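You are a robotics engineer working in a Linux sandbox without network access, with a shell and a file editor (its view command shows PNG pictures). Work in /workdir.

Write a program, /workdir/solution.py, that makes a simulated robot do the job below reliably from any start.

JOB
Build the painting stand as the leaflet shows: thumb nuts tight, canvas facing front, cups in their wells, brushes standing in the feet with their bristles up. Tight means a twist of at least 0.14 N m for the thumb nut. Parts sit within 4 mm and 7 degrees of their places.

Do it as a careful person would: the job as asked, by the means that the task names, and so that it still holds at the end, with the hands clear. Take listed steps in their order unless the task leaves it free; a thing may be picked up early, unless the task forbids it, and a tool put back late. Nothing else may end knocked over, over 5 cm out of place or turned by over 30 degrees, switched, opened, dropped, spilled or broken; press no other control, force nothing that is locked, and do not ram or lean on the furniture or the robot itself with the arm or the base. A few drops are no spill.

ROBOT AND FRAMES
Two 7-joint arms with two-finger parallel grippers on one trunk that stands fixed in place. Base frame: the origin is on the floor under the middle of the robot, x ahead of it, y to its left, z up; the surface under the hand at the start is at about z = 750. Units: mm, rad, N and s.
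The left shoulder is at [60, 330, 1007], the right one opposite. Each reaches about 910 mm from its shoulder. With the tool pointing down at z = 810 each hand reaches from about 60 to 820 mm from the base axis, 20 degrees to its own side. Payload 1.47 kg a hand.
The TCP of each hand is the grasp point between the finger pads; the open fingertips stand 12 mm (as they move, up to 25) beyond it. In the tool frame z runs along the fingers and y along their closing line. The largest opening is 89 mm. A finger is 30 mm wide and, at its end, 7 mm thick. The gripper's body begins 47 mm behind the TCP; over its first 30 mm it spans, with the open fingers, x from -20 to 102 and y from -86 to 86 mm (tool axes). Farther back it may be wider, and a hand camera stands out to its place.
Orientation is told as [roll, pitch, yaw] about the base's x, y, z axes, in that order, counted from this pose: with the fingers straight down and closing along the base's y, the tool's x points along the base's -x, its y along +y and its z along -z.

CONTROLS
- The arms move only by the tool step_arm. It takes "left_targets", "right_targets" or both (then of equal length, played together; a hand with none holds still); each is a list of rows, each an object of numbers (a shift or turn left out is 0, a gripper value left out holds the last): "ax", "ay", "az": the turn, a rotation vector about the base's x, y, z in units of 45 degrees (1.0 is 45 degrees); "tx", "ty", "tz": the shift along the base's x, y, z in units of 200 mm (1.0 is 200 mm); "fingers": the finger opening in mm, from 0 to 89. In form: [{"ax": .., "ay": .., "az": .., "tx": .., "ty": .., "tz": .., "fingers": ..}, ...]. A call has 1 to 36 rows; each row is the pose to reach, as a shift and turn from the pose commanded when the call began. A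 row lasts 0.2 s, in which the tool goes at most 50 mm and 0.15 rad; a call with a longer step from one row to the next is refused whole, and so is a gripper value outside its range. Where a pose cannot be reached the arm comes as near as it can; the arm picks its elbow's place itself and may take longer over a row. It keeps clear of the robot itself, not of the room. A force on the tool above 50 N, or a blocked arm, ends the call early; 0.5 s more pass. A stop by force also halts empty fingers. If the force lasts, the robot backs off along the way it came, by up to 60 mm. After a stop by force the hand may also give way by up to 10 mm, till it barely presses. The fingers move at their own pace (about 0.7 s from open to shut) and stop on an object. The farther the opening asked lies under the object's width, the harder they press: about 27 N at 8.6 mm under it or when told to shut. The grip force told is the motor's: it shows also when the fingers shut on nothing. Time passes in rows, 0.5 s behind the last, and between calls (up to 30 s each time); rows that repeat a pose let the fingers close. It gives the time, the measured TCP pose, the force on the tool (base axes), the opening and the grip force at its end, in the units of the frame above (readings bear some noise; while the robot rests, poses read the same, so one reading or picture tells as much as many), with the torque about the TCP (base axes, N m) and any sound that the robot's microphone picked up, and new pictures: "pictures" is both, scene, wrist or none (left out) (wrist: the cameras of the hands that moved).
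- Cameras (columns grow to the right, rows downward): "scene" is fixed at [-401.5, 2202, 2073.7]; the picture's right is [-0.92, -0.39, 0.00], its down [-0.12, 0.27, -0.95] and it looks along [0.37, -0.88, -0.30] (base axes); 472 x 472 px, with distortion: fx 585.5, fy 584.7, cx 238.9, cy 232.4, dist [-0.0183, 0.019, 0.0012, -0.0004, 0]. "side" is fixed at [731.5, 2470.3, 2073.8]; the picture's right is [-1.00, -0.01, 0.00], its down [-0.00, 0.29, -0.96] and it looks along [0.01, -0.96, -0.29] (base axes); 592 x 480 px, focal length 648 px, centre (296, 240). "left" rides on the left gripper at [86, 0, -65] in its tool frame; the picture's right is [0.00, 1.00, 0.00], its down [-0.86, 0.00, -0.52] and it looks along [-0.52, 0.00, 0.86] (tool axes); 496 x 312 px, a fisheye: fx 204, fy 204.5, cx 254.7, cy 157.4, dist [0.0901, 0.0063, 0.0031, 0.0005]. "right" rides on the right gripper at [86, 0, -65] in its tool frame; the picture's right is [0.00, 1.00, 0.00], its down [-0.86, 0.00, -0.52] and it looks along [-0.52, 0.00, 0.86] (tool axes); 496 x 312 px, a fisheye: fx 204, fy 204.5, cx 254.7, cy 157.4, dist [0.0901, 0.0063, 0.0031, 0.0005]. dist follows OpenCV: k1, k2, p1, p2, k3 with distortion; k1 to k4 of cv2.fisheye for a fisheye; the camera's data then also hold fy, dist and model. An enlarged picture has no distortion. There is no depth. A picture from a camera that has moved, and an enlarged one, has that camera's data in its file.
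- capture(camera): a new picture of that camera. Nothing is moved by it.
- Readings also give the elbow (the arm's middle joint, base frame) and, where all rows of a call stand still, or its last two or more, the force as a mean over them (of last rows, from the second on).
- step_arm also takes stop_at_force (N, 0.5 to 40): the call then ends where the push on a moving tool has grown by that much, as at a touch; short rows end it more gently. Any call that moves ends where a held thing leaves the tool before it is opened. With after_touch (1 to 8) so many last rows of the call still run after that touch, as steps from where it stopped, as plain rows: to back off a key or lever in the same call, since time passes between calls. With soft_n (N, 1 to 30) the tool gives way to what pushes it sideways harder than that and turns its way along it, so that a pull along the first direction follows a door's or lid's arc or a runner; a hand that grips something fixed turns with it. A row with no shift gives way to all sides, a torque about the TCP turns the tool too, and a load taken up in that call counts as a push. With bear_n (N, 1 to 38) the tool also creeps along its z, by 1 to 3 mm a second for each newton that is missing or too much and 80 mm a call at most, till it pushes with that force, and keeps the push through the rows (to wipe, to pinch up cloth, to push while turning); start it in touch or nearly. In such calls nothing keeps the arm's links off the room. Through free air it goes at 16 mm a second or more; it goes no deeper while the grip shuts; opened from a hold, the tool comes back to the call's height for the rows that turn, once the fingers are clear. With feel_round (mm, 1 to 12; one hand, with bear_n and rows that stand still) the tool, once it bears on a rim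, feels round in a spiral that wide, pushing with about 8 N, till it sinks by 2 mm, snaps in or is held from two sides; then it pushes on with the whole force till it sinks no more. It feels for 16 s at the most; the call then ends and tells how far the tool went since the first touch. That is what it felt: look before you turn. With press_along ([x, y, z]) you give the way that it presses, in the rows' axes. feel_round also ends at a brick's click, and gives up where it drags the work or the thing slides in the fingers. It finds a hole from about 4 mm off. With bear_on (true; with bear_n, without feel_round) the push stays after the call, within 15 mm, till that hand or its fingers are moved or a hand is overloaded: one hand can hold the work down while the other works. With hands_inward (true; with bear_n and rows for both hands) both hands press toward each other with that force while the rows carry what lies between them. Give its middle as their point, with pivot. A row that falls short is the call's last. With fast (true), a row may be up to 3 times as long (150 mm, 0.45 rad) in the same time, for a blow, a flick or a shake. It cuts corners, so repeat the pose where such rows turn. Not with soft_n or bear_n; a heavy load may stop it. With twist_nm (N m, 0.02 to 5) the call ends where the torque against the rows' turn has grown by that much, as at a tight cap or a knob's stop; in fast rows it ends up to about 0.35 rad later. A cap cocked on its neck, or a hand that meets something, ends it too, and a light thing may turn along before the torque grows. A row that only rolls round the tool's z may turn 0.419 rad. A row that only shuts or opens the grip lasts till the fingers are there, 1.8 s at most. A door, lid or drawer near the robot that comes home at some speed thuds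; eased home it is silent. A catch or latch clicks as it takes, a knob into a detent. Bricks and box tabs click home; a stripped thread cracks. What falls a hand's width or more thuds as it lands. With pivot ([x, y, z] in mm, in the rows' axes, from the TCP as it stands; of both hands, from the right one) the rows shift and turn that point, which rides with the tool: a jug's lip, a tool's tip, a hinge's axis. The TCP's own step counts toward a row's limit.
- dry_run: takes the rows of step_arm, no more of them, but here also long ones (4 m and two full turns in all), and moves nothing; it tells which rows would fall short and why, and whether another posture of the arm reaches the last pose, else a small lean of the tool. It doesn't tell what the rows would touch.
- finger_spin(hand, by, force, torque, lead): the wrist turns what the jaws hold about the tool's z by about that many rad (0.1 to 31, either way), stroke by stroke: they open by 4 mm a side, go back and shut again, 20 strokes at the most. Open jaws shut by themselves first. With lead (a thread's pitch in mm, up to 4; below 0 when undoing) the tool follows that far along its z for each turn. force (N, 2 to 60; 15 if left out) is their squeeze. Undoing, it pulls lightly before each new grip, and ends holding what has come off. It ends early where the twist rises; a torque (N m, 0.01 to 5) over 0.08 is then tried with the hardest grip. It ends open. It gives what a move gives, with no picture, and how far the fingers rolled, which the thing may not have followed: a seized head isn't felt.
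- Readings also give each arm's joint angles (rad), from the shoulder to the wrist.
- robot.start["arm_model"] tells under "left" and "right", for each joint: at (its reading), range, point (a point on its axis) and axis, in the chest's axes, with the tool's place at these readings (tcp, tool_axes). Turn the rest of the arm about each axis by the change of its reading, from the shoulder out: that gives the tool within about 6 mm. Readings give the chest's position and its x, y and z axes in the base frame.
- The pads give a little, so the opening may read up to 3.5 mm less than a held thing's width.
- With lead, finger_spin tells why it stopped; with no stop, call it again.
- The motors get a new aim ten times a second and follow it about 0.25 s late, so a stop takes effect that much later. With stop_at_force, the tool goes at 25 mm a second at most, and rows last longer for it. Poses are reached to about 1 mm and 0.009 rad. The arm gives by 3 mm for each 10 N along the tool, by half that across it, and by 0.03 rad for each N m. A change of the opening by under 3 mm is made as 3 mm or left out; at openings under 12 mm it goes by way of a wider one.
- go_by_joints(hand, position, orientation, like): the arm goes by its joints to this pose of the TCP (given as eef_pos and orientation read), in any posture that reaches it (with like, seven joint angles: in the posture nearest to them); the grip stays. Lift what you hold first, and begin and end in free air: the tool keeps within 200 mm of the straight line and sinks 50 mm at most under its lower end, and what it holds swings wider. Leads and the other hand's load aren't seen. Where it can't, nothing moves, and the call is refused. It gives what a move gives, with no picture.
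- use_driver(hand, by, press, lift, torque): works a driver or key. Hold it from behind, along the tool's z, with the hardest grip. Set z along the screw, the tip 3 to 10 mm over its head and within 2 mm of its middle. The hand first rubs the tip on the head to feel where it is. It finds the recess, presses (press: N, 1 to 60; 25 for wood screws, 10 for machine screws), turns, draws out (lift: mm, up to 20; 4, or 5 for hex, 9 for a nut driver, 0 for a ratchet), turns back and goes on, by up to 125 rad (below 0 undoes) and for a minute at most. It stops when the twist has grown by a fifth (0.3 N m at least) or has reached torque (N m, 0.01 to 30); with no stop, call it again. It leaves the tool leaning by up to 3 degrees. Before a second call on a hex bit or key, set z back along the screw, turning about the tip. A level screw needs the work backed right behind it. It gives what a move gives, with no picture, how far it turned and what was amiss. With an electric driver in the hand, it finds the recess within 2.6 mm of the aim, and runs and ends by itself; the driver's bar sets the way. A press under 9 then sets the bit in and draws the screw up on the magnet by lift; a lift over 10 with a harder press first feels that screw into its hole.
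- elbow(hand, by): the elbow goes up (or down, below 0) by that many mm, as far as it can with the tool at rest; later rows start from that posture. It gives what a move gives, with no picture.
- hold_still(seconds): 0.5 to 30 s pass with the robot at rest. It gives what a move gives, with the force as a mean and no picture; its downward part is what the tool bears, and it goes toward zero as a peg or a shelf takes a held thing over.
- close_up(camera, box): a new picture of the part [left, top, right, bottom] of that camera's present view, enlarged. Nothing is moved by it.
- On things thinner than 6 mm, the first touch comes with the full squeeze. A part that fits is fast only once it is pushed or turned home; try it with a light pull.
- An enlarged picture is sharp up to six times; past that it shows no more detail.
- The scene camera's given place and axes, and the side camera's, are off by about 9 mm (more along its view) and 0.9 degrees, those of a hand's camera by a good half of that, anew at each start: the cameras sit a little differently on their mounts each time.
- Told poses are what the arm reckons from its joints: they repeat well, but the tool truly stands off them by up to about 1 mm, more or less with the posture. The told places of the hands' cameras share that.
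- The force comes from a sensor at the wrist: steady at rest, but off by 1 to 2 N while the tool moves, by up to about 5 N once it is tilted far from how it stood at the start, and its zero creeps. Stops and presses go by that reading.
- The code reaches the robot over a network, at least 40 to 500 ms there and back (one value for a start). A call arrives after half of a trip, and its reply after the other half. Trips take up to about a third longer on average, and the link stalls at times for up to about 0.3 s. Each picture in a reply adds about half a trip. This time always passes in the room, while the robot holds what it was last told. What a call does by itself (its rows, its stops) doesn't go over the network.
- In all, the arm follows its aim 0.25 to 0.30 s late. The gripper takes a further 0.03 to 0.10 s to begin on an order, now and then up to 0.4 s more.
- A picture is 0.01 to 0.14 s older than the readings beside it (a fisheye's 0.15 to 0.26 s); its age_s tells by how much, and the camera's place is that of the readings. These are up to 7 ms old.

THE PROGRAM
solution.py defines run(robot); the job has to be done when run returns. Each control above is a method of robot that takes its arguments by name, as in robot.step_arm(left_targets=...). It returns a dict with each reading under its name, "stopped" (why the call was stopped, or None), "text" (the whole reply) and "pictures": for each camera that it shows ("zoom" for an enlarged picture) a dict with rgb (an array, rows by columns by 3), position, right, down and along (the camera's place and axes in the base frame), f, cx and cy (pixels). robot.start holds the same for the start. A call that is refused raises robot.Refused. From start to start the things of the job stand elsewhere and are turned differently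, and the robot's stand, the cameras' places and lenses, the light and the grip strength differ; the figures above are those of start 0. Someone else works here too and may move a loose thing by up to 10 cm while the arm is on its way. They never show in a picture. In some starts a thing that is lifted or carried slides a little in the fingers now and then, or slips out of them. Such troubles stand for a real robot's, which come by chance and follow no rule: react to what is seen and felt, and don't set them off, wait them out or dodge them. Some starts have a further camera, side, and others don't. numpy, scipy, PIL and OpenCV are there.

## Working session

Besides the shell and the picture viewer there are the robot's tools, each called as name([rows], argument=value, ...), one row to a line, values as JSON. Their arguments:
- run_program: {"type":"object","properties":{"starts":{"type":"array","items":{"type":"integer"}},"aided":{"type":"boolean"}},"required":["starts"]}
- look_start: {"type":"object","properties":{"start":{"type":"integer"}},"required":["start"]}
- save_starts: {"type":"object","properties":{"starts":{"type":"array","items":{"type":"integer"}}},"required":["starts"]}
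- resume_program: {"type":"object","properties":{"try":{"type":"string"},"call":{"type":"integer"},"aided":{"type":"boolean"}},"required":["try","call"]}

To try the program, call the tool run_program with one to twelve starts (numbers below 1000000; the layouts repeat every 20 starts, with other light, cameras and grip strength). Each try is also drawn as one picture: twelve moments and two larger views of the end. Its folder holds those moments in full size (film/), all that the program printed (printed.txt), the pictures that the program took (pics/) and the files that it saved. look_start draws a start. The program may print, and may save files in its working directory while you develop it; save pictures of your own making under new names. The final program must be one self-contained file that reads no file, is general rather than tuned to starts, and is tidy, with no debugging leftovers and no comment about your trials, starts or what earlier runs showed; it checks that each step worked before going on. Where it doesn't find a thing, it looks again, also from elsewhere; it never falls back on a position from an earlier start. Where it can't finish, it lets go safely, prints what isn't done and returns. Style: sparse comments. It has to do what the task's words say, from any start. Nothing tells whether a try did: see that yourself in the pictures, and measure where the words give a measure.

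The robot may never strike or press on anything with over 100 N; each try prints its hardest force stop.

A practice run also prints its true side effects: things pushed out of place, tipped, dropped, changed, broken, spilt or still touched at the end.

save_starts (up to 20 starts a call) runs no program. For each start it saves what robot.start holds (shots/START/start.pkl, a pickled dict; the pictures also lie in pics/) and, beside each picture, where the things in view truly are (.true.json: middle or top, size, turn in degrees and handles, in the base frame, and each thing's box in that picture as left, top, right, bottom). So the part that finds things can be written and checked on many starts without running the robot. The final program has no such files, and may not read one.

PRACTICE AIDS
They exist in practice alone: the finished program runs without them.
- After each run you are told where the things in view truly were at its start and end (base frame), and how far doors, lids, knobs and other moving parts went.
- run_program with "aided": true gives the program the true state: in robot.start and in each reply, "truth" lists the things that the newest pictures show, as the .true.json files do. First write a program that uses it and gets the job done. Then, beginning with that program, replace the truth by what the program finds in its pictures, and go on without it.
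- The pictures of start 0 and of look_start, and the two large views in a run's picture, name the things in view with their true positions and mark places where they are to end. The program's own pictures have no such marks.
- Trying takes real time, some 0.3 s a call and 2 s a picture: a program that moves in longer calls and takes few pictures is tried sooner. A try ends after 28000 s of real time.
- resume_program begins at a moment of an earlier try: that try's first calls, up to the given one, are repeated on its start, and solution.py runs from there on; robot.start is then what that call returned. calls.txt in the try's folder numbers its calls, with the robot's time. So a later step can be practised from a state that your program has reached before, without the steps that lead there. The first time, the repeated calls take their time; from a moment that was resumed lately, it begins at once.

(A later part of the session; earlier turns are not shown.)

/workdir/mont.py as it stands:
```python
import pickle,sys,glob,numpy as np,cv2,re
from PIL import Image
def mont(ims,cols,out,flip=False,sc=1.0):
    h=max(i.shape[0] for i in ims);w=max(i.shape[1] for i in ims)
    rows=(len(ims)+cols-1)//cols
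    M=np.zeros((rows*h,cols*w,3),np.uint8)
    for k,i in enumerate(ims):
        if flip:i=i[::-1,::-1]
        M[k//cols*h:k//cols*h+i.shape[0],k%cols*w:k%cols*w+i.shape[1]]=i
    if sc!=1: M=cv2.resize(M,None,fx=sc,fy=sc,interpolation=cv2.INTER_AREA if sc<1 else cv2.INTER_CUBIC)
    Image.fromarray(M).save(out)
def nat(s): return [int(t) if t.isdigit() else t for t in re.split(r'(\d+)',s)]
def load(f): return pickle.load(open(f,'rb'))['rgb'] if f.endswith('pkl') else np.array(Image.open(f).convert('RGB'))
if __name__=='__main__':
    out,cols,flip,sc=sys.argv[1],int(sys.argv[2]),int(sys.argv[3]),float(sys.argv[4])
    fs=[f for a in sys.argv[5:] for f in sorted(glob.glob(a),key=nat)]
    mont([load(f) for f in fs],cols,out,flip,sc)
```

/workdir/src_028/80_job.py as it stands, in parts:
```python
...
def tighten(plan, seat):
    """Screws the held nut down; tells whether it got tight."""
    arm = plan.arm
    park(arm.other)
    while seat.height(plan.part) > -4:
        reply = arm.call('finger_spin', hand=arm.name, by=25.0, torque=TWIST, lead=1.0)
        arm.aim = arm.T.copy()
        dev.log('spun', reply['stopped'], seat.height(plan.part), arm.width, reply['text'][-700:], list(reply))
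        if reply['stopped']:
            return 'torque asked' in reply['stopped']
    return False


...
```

View /workdir/runs/028_start62/film.png

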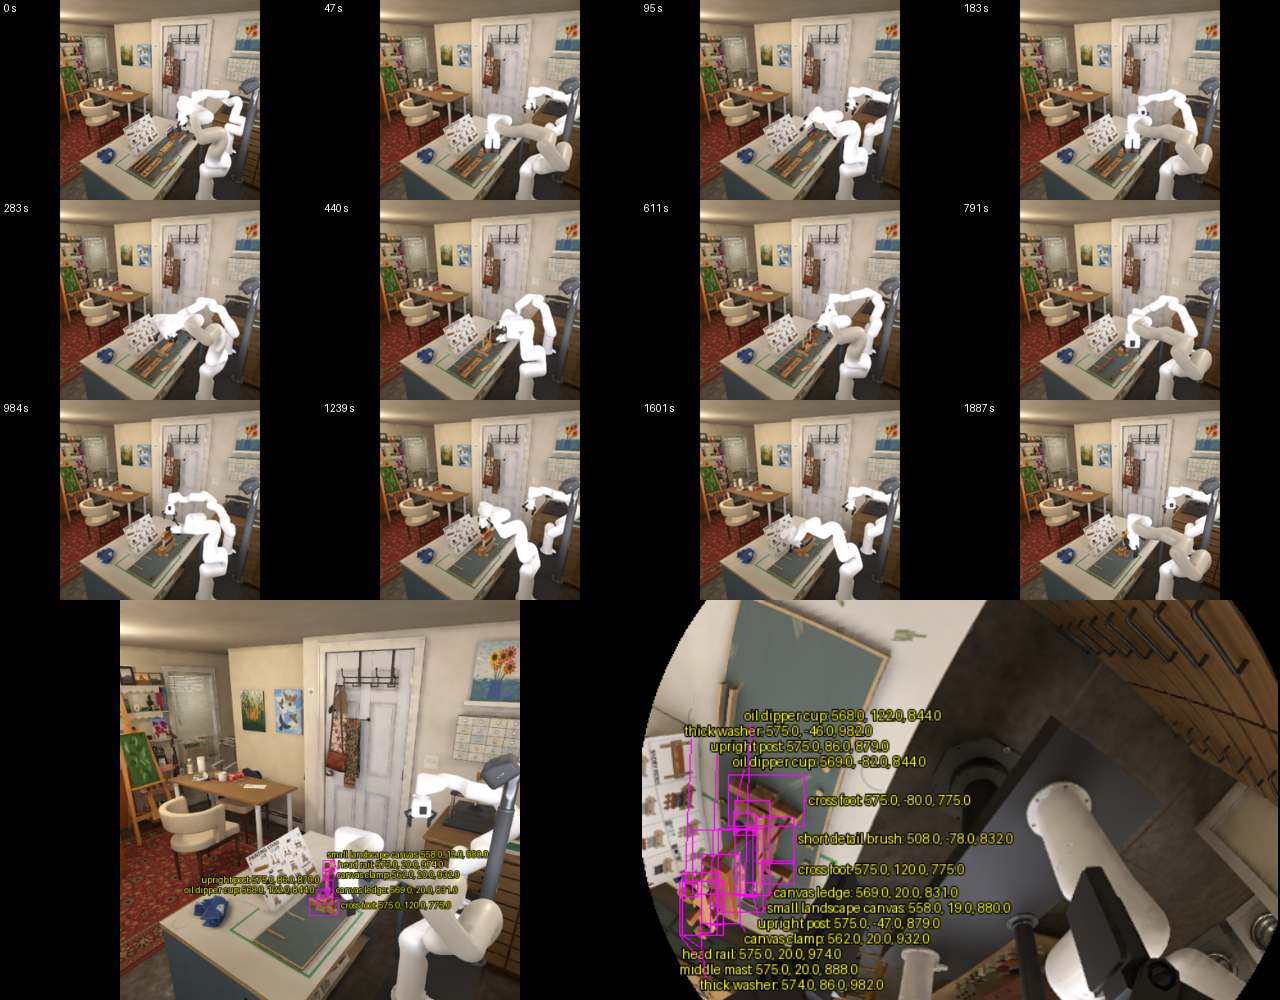

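```bash
cd /workdir; cat > nutpics.py <<'E'
import sys,glob,re,os,numpy as np,cv2
from mont import *
run=sys.argv[1]; mode=sys.argv[2]; out=sys.argv[3]; starts=sys.argv[4:]
ims=[]
for s in starts:
    d=f'runs/{run}_start{s}'
    calls=[l.split() for l in open(d+'/calls.txt') if l[0].isdigit()]
    zs=sorted(int(os.path.basename(f).split('_')[0]) for f in glob.glob(d+'/pics/*_zoom.png'))
    spins=[int(c[0]) for c in calls if c[-1]=='finger_spin']
    ends=[k for k in spins if k+1 not in spins]
    if mode=='nut':
        pick=[]
        for e in ends:
            pick+= [z for z in zs if z>e][:3]
    else:
        pick=zs[-6:]
    print(s,spins,pick)
    row=[]
    for z in pick[:6]:
        f=glob.glob(d+f'/pics/*{z}_zoom.png'); f=[x for x in f if int(os.path.basename(x).split('_')[0])==z][0]
        im=np.ascontiguousarray(load(f)[::-1,::-1])
        cv2.putText(im,f'{s}:{z}',(5,28),0,1,(255,255,0),2)
        row.append(im)
    while len(row)<6: row.append(np.zeros_like(row[0]))
    ims+=row
mont(ims,6,out,False,0.6)
E
python3 nutpics.py 028 nut n1.png 62 60 51 52
```

```text
62 [760, 761, 762, 811, 812, 813] [763, 764, 772, 814, 815, 829]
60 [812, 813, 814, 858, 859, 860] [819, 820, 822, 862, 863, 877]
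51 [803, 804, 805, 848, 849, 850] [813, 814, 815, 864, 865, 869]
52 [788, 789, 790, 835, 836, 837] [791, 792, 795, 838, 839, 840]
```

View /workdir/n1.png

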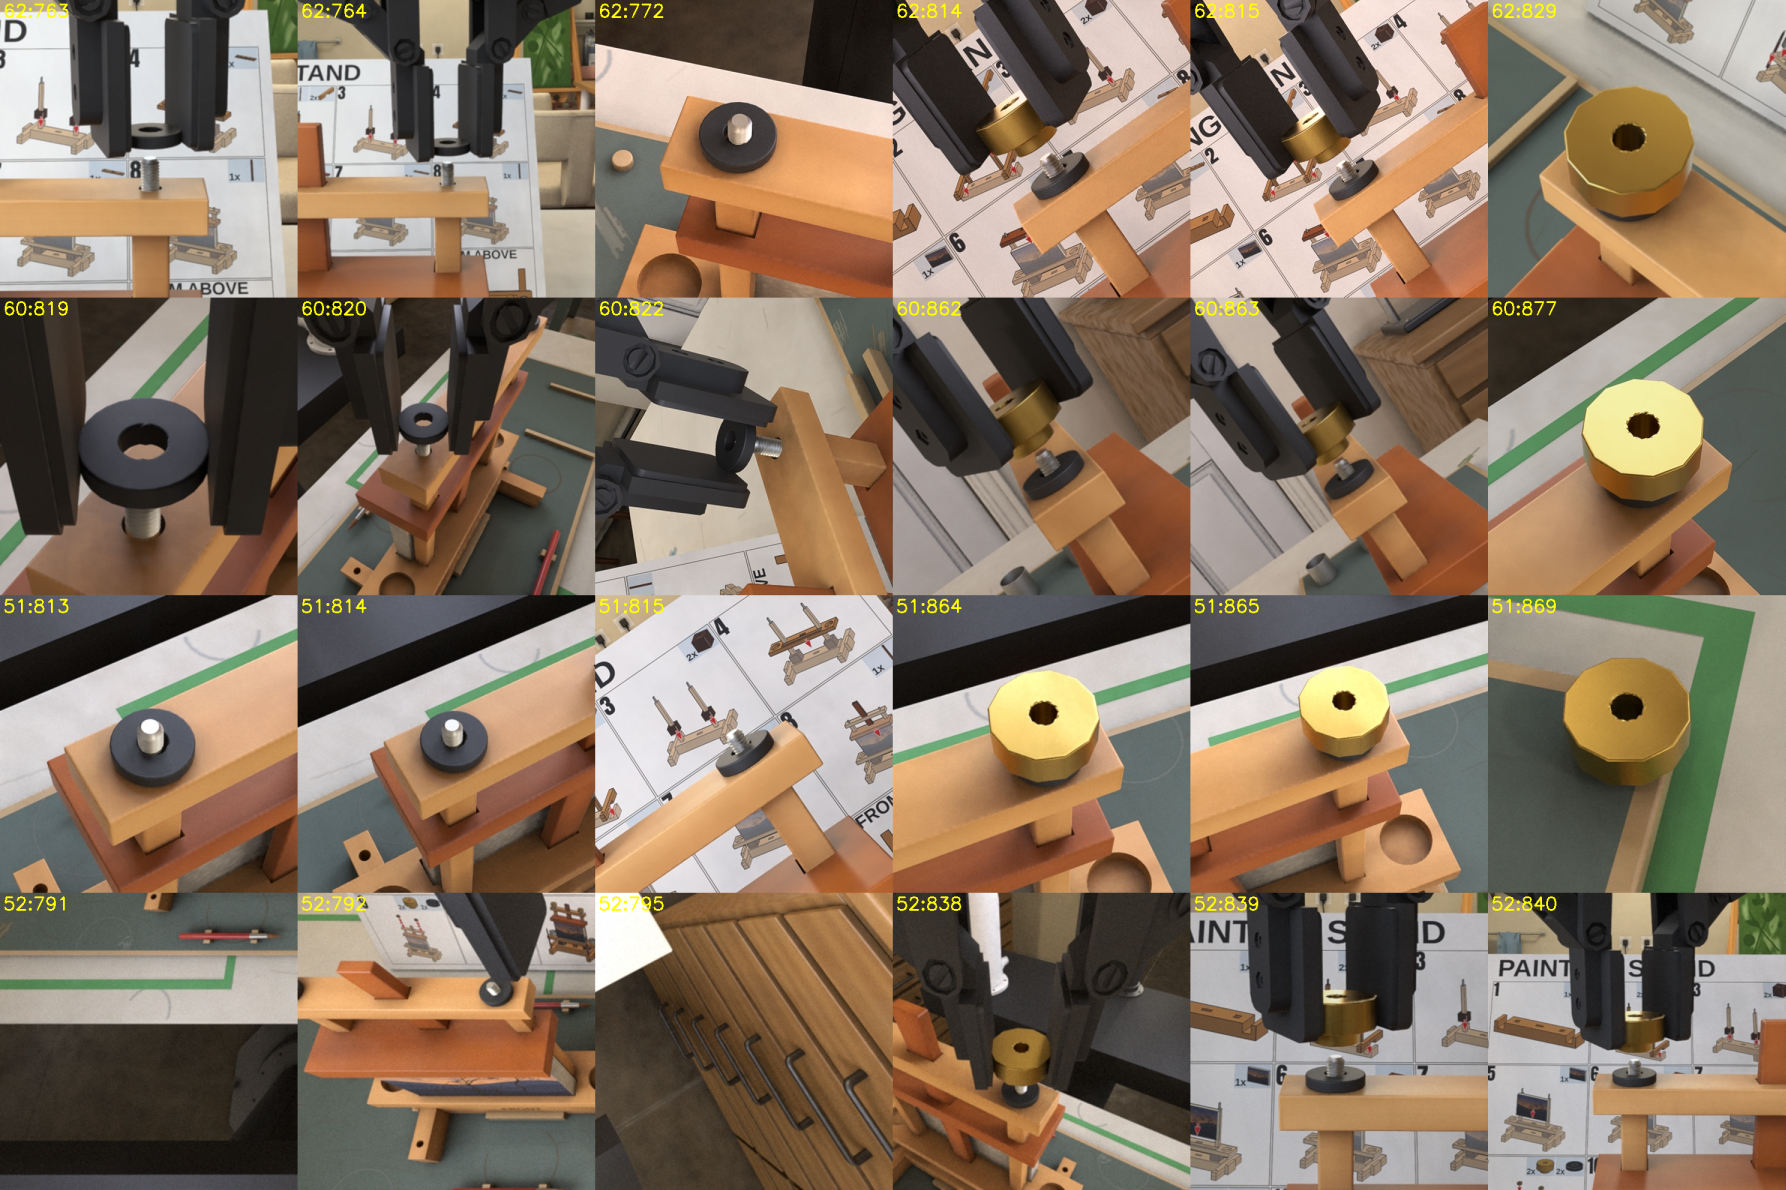

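```bash
cd /workdir; for s in 62 60; do grep -c close_up runs/028_start$s/calls.txt; ls runs/028_start$s/pics/*_zoom.png | wc -l; tail -2 runs/028_start$s/calls.txt; ls runs/028_start$s/pics | sort -n | tail -3; done; cat runs/028_start62/pics/829_zoom.json
```

```text
387
387
1030 1883.8 s go_by_joints
1031 1886.5 s go_by_joints
1099_zoom.png
1100_zoom.json
1100_zoom.png
411
411
1050 1750.0 s go_by_joints
1051 1752.7 s go_by_joints
1112_zoom.png
1113_zoom.json
1113_zoom.png
{"position": [508.0, 35.1, 1124.8], "right": [-0.643, 0.7659, -0.004], "down": [0.6593, 0.5561, 0.506], "along": [0.3898, 0.3227, -0.8625], "f": 1189.7, "cx": 255.0, "cy": 204.8, "age_s": 0.195}
```

```bash
cd /workdir; cat > nutpics.py <<'E'
import sys,glob,re,os,numpy as np,cv2
from mont import *
run=sys.argv[1]; mode=sys.argv[2]; out=sys.argv[3]; starts=sys.argv[4:]
ims=[]
for s in starts:
    d=f'runs/{run}_start{s}'
    calls=[l.split() for l in open(d+'/calls.txt') if l[0].isdigit()]
    fs=sorted(glob.glob(d+'/pics/*_zoom.png'),key=nat)
    zs=[int(c[0]) for c in calls if c[3]=='close_up']
    assert len(fs)==len(zs),(len(fs),len(zs))
    F=dict(zip(zs,fs))
    spins=[int(c[0]) for c in calls if c[3]=='finger_spin']
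    ends=[k for k in spins if k+1 not in spins]
    if mode=='nut':
        pick=[]
        for e in ends:
            pick+= [z for z in zs if z>e][:3]
    else:
        pick=zs[-6:]
    print(s,spins,pick)
    row=[]
    for z in pick[:6]:
        im=np.ascontiguousarray(load(F[z])[::-1,::-1])
        cv2.putText(im,f'{s}:{z}',(5,28),0,1,(255,255,0),2)
        row.append(im)
    while len(row)<6: row.append(np.zeros_like(row[0]))
    ims+=row
mont(ims,6,out,False,0.6)
E
python3 nutpics.py 028 nut n1.png 62 60 51 52;  python3 nutpics.py 028 end n2.png 62 60 51 52
```

```text
62 [760, 761, 762, 811, 812, 813] [766, 767, 770, 817, 818, 825]
60 [812, 813, 814, 858, 859, 860] [818, 819, 825, 864, 865, 869]
51 [803, 804, 805, 848, 849, 850] [809, 810, 814, 854, 855, 859]
52 [788, 789, 790, 835, 836, 837] [794, 795, 800, 841, 842, 848]
62 [760, 761, 762, 811, 812, 813] [1017, 1018, 1026, 1027, 1028, 1029]
60 [812, 813, 814, 858, 859, 860] [1036, 1037, 1045, 1046, 1047, 1048]
51 [803, 804, 805, 848, 849, 850] [1041, 1042, 1050, 1051, 1052, 1053]
52 [788, 789, 790, 835, 836, 837] [1003, 1004, 1012, 1013, 1014, 1015]
```

View /workdir/n1.png

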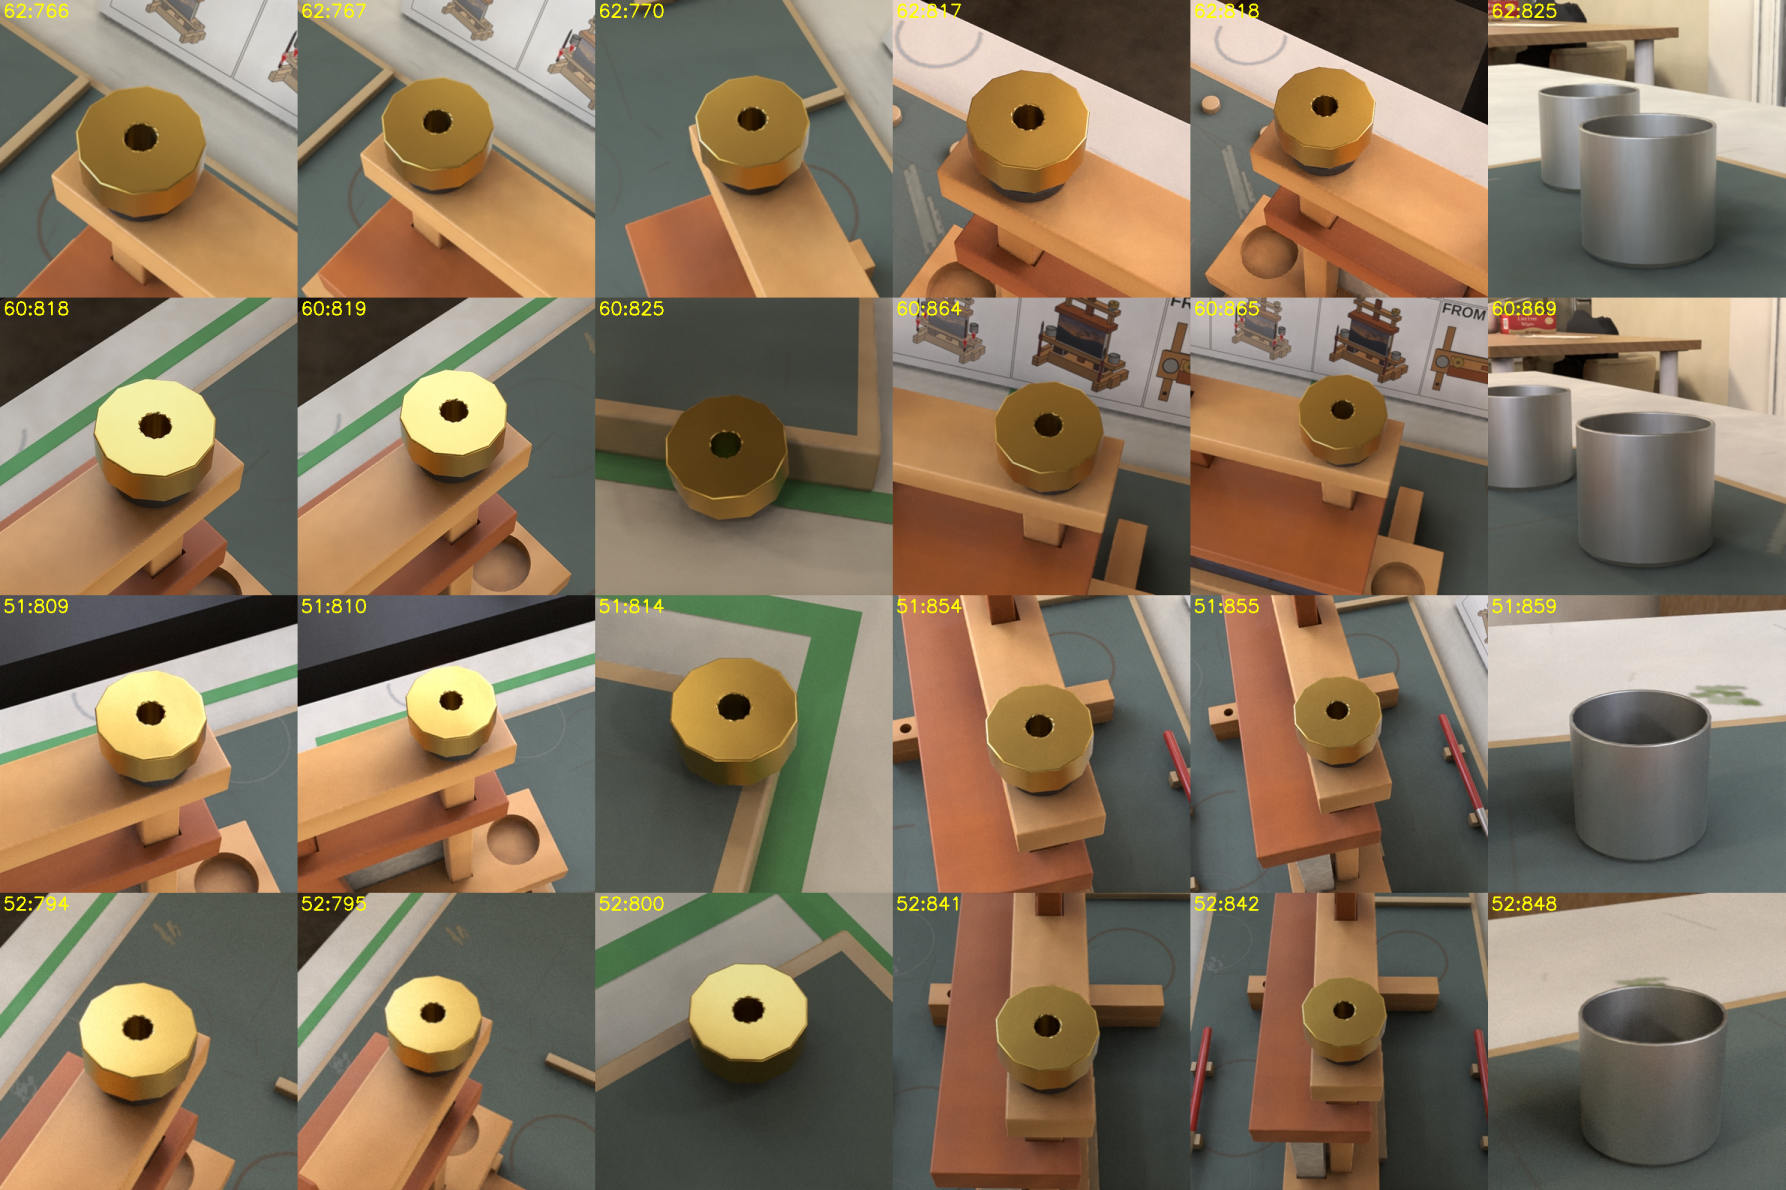

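View /workdir/n2.png

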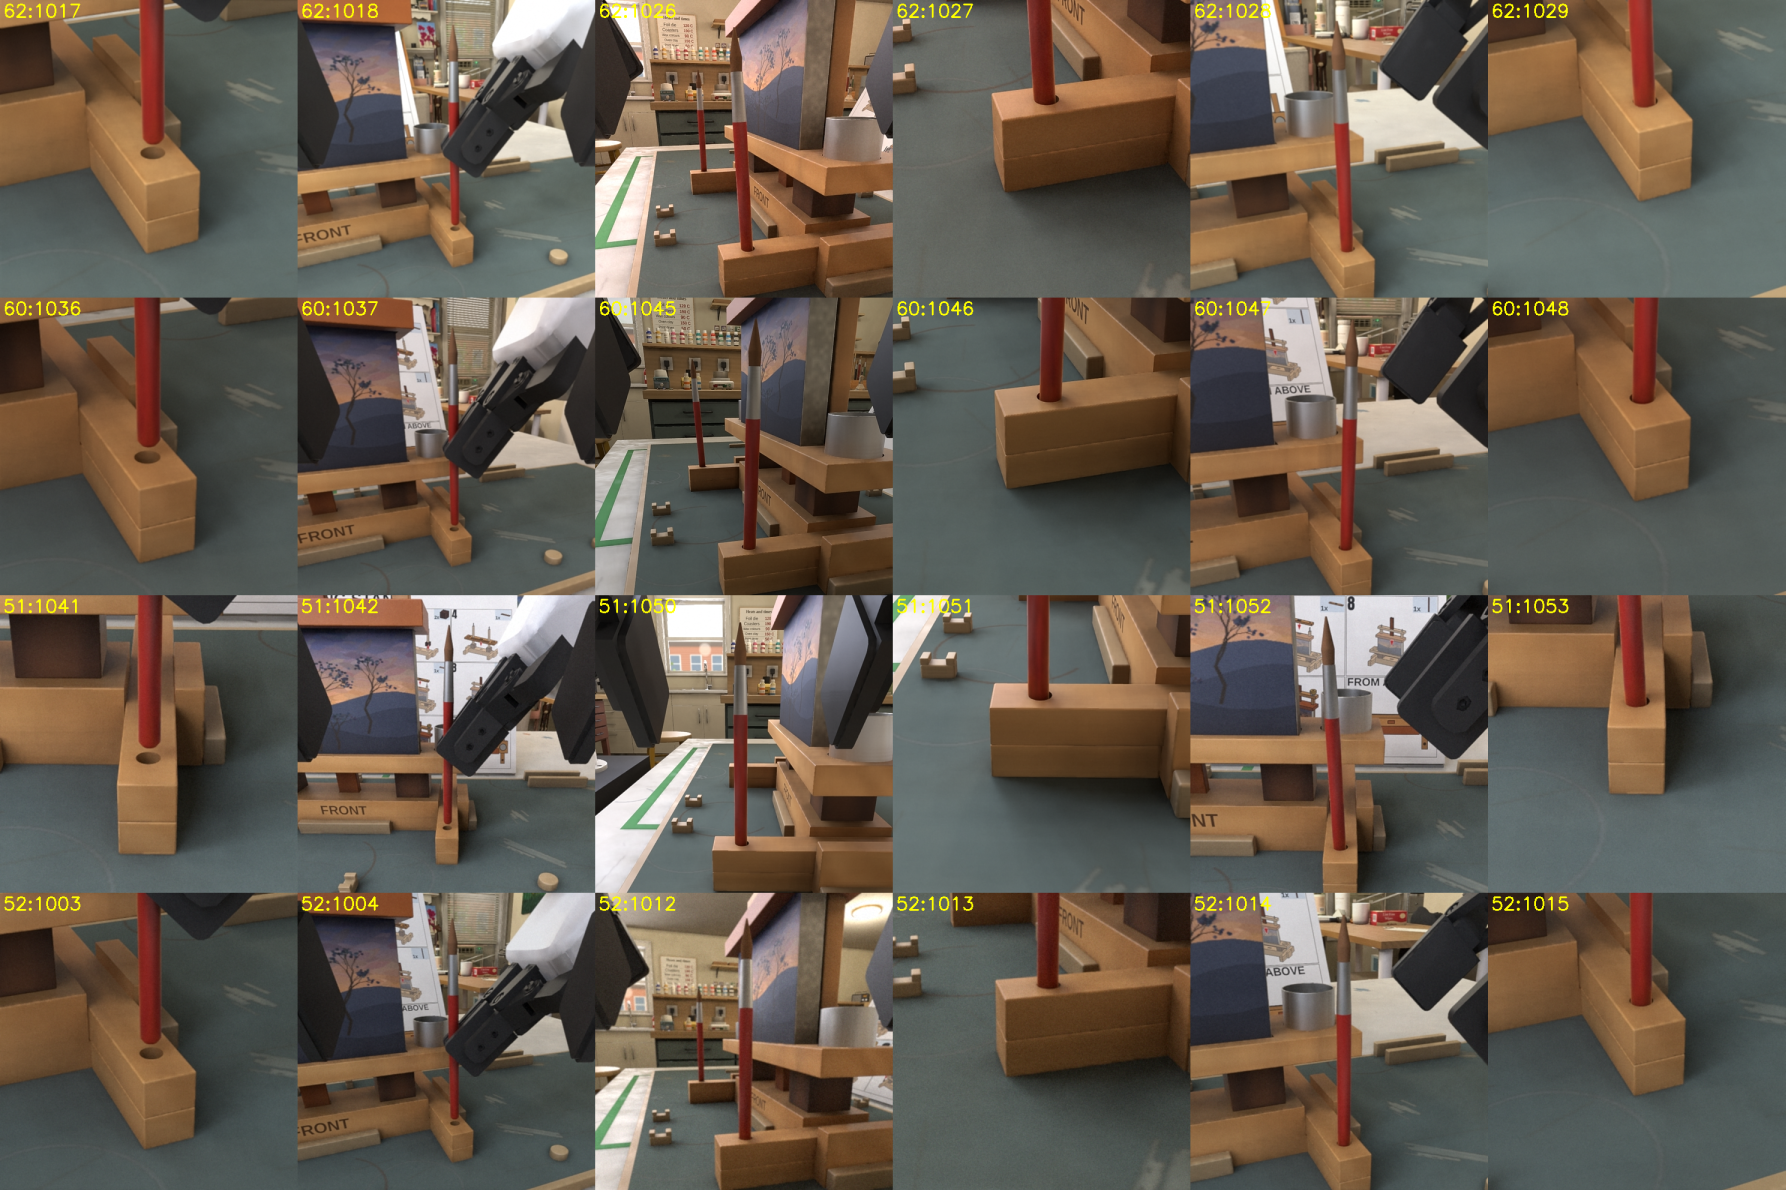

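```bash
cd /workdir; cat > endpics.py <<'E'
import sys,glob,re,os,numpy as np,cv2
from mont import *
run=sys.argv[1]; out=sys.argv[2]; starts=sys.argv[3:]
ims=[]
for s in starts:
    d=f'runs/{run}_start{s}'
    calls=[l.split() for l in open(d+'/calls.txt') if l[0].isdigit()]
    fs=sorted(glob.glob(d+'/pics/*_zoom.png'),key=nat)
    zs=[int(c[0]) for c in calls if c[3]=='close_up']
    F=dict(zip(zs,fs))
    spins=[int(c[0]) for c in calls if c[3]=='finger_spin']
    ends=[k for k in spins if k+1 not in spins]
    pick=[[z for z in zs if z>e][0] for e in ends][-2:]+[zs[-4],zs[-2]]
    print(s,spins,pick)
    for z in pick:
        im=np.ascontiguousarray(load(F[z])[::-1,::-1])
        cv2.putText(im,f'{s}:{z}',(5,28),0,1,(255,255,0),2)
        ims.append(im)
mont(ims,8,out,False,0.5)
E
python3 endpics.py 028 n1.png 54 55 56 57 59 78 61 65; grep -n "def tighten" -A60 solution.py
```

```text
54 [836, 837, 838, 906, 907, 908] [842, 912, 1105, 1107]
55 [753, 754, 755, 796, 797, 798] [759, 802, 979, 981]
56 [777, 778, 779, 822, 823, 824] [783, 828, 1040, 1042]
57 [955, 956, 957, 1039, 1040, 1041] [961, 1045, 1337, 1339]
59 [803, 804, 805, 854, 855, 856] [809, 860, 1064, 1066]
78 [873, 874, 875, 923, 924, 925] [879, 929, 1162, 1164]
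61 [856, 857, 858, 900, 901, 902] [862, 906, 1077, 1079]
65 [774, 775, 776, 885, 886, 887] [780, 891, 1102, 1104]
2765:def tighten(plan, seat):
2766-    """Screws the held nut down; tells whether it got tight."""
2767-    arm = plan.arm
2768-    park(arm.other)
2769-    while seat.height(plan.part) > -4:
2770-        reply = arm.call('finger_spin', hand=arm.name, by=25.0, torque=TWIST, lead=1.0)
2771-        arm.aim = arm.T.copy()
2772-        if reply['stopped']:
2773-            return 'torque asked' in reply['stopped']
2774-    return False
2775-
2776-
2777-def sits_in(seat, part, views):
2778-    """Whether the views show the part in its seat. If they show it near by, it is taken to be there."""
2779-    rig = seat.rig
2780-    spots, look = apply(seat.frame(), seat.spots), ((2, 2, 3, 0.02, 0.02, 0.02), None, views, [part])
2781-    fits = [fit_with(rig, spots, part.kind, seat.frame(), *look, 3, True)]
2782-    if fits[0][0].score < 0.85:
2783-        fits += [fit_with(rig, spots, part.kind, T, *look, 6, False) for T in (seat.frame(), part.T)]
2784-    body, stand = max(fits, key=lambda f: f[0].worth)
2785-    if body.score > 0.45:
2786-        shift_stand(rig, stand)
2787-        part.T = body.T
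2788-    off = twist_between(seat.frame(), body.T)
2789-    lean = norm(off[3:5 if part.kind.round else 6])
2790-    return body.score > 0.45 and norm(off[:2]) < 3.6 and -OVER < off[2] < 2.5 and lean < 5 * DEG
2791-
2792-
2793-def build_in(plan, seat):
2794-    arm, part, watched = plan.arm, plan.part, False
2795-    take(plan)
2796-    if part.lift:
2797-        watched = bring_over(plan, seat)
2798-        home = push_home(plan, seat, watched)
2799-    if seat.screwed:
2800-        home, watched = tighten(plan, seat), False
2801-    let_go(plan)
2802-    if seat.screwed and not home:
2803-        raise Trouble(f'the {seat.title} does not get tight')
2804-    groups = np.r_[part.boxes.corners(), around(part.place, 35)], around(apply(part.T, seat.spots).mean(0), 45)
2805-    if not (home and sits_in(seat, part, both_views(arm, groups, watched))
2806-            or sits_in(seat, part, close_looks(seat.rig, part))):
2807-        raise Trouble(f'the {seat.title} does not sit in its place')
2808-    seat.take_in(part)
2809-
2810-
2811-def find_again(seat, part):
2812-    """Looks for a part that is not where it was: in its seat if it was last over that, else all around."""
2813-    rig, last = seat.rig, part.T
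2814-    if seat.is_under(part, 30):
2815-        for lift in [0] + [level for level in seat.levels if 8 < level < seat.height(part) + 3]:
2816-            part.T = seat.frame(lift)
2817-            if inspect(rig, part):
2818-                return
2819-    rig.parts.remove(part)
2820-    near = np.clip(last[:3, 3], rig.middle - (110, 420, 0), rig.middle + (150, 420, 0))
2821-    search(rig, [part.kind], [[near + 110 * Y, near - 110 * Y], *whole_table(rig)])
2822-
2823-
2824-def loose_parts(seat):
2825-    """The loose parts that would suit the seat, once it is sure how each of them lies."""
```

View /workdir/n1.png

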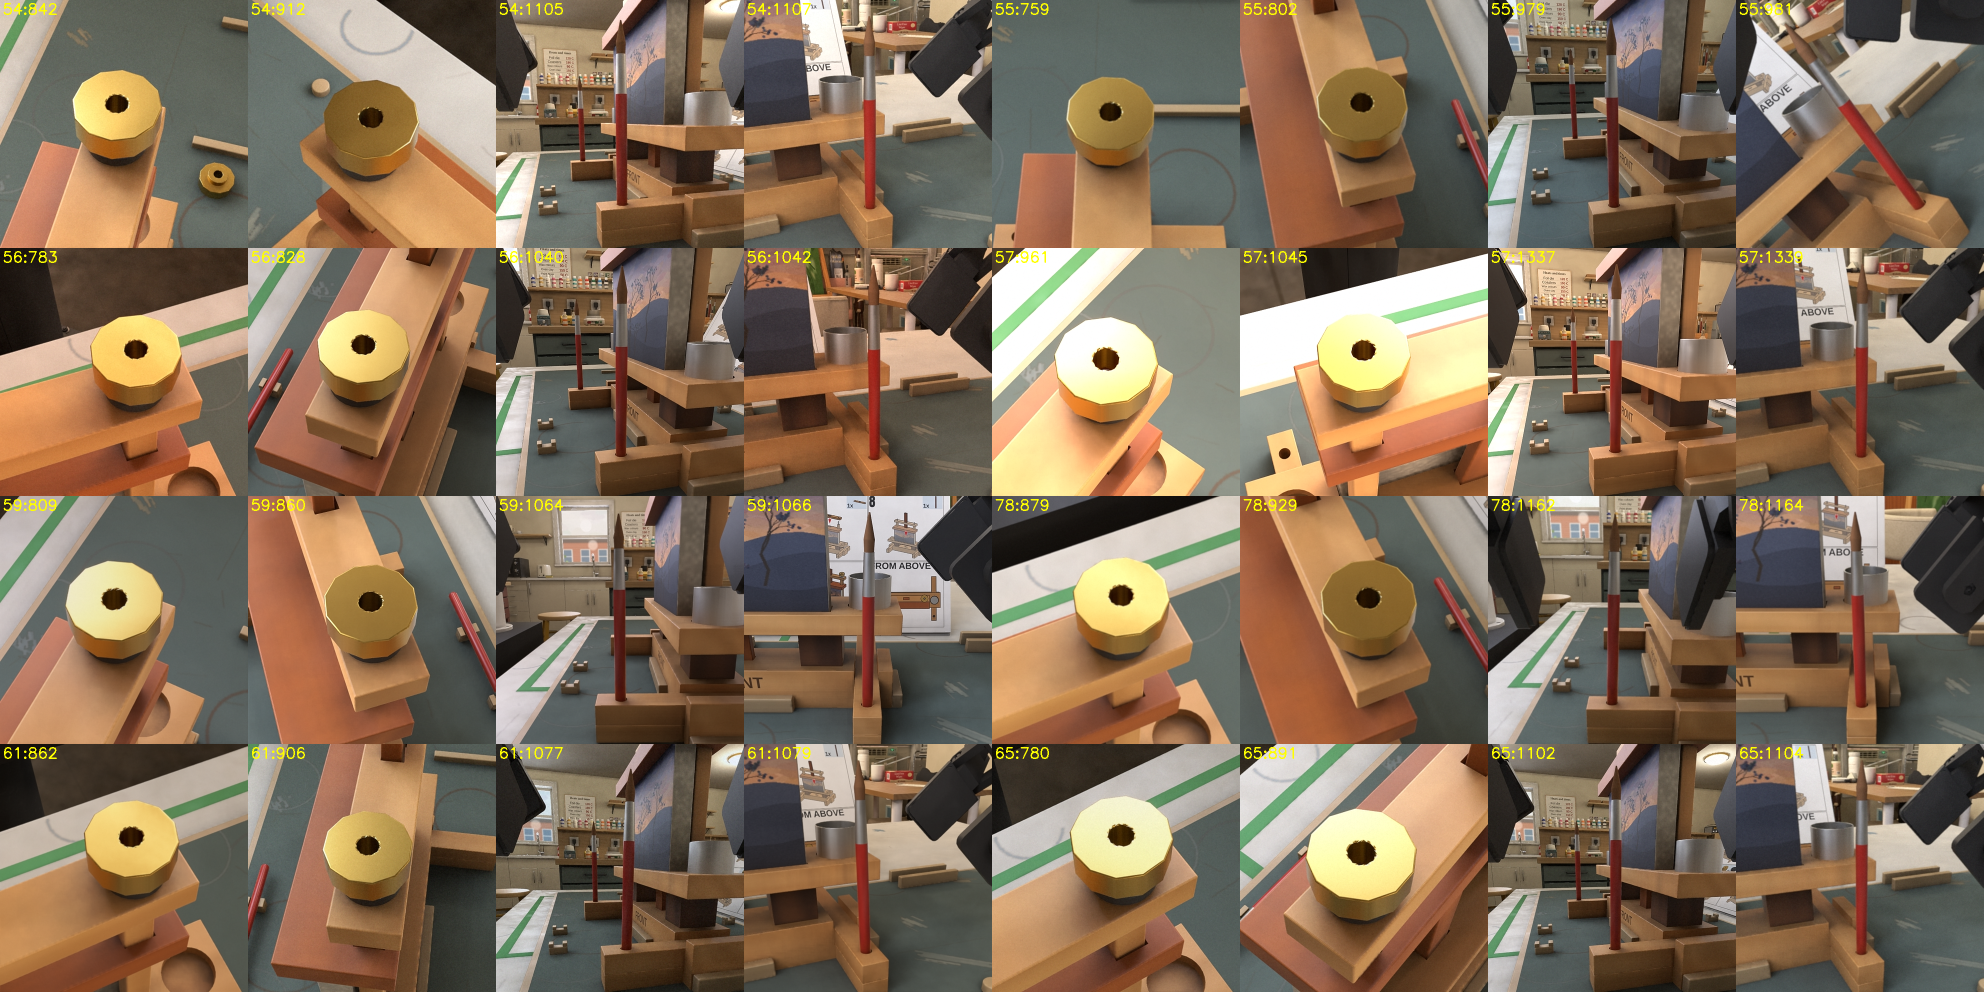

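```bash
cd /workdir; cat > lb.py <<'E'
import sys,glob,json,numpy as np,cv2
from mont import *
ims=[]
for s in sys.argv[2:]:
    d=f'runs/028_start{s}'
    fs=sorted(glob.glob(d+'/pics/*_zoom.png'),key=nat)[-40:]
    fs=[f for f in fs if json.load(open(f[:-3]+'json'))['f']<800]
    print(s,[f.split('/')[-1][:4] for f in fs])
    fs=fs[-12:]
    row=[]
    for f in fs:
        im=np.ascontiguousarray(load(f)[::-1,::-1])
        cv2.putText(im,f'{s}:{f.split("/")[-1][:4]}',(5,28),0,1,(255,255,0),2)
        row.append(im)
    while len(row)<12: row.append(np.zeros_like(row[0]))
    ims+=row
mont(ims,6,sys.argv[1],False,0.55)
E
python3 lb.py n2.png 51 59 78
```

```text
51 ['1016', '1030', '1037', '1040', '1044', '1046', '1050', '1052', '1061', '1072', '1085', '1094', '1097', '1101', '1103', '1111', '1113']
59 ['1032', '1046', '1053', '1056', '1060', '1062', '1070', '1072', '1080', '1092', '1099', '1102', '1107', '1109', '1113', '1115', '1124', '1126']
78 ['1137', '1150', '1157', '1160', '1164', '1166', '1174', '1175', '1186', '1199', '1207', '1210', '1214', '1216', '1220', '1222', '1230', '1232']
```

View /workdir/n2.png

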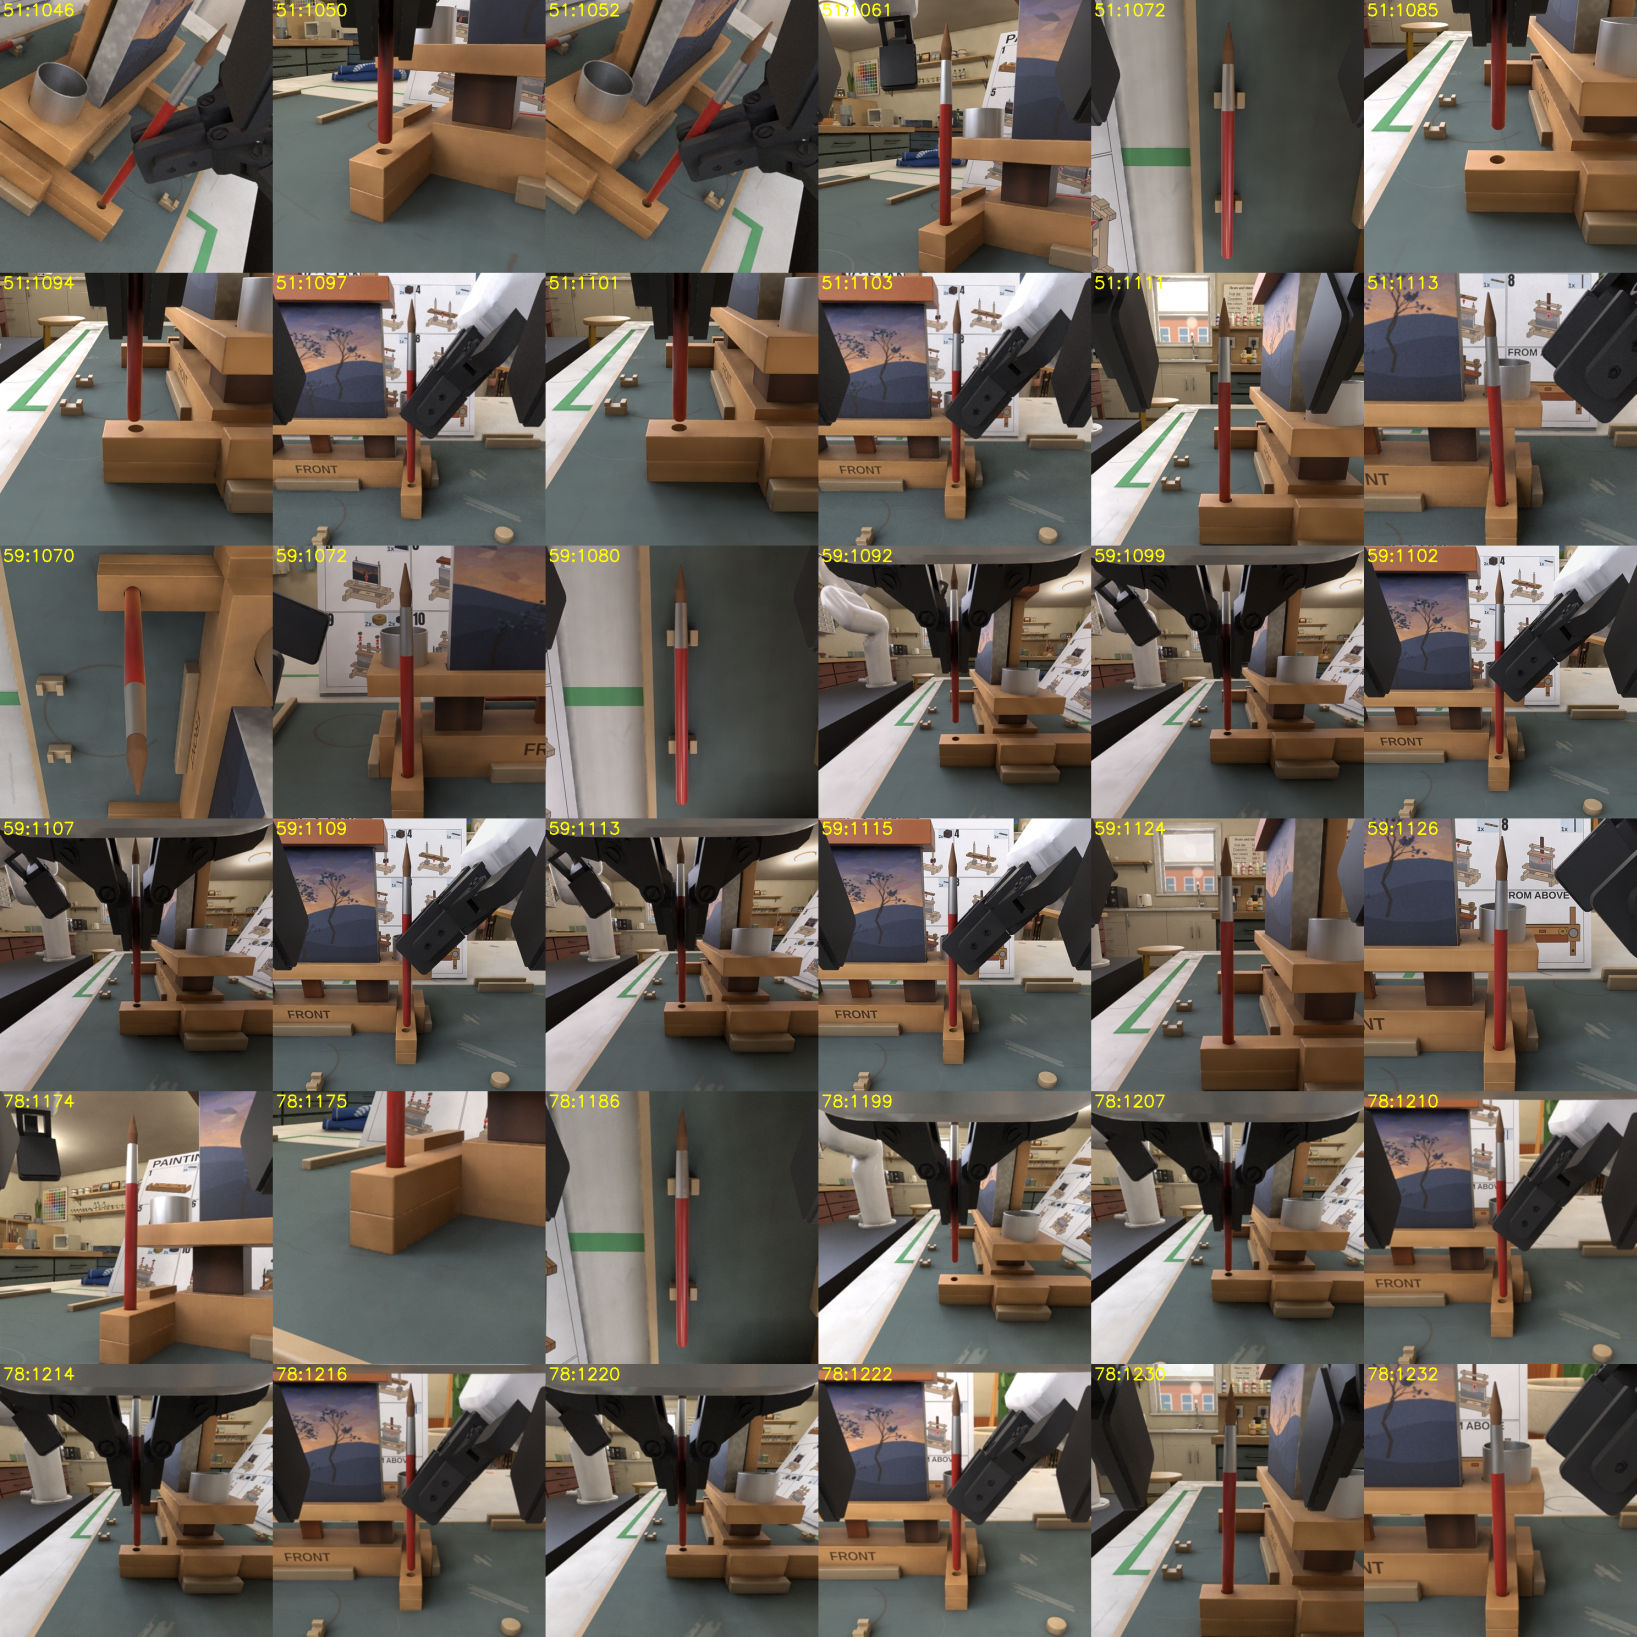

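```bash
cd /workdir; md5sum solution.py final_028.py; python3 lint.py solution.py; grep -nE "open\(|pickle|truth|dev\.|import " solution.py
```

```text
6814018572d88bef7b066f5dca0b247d  solution.py
6814018572d88bef7b066f5dca0b247d  final_028.py
dups []
undefined []
5:import contextlib
6:import copy
7:import functools
8:import itertools
9:import warnings
11:import cv2
12:import numpy as np
13:from scipy.sparse.csgraph import dijkstra
14:from scipy.spatial.transform import Rotation
```

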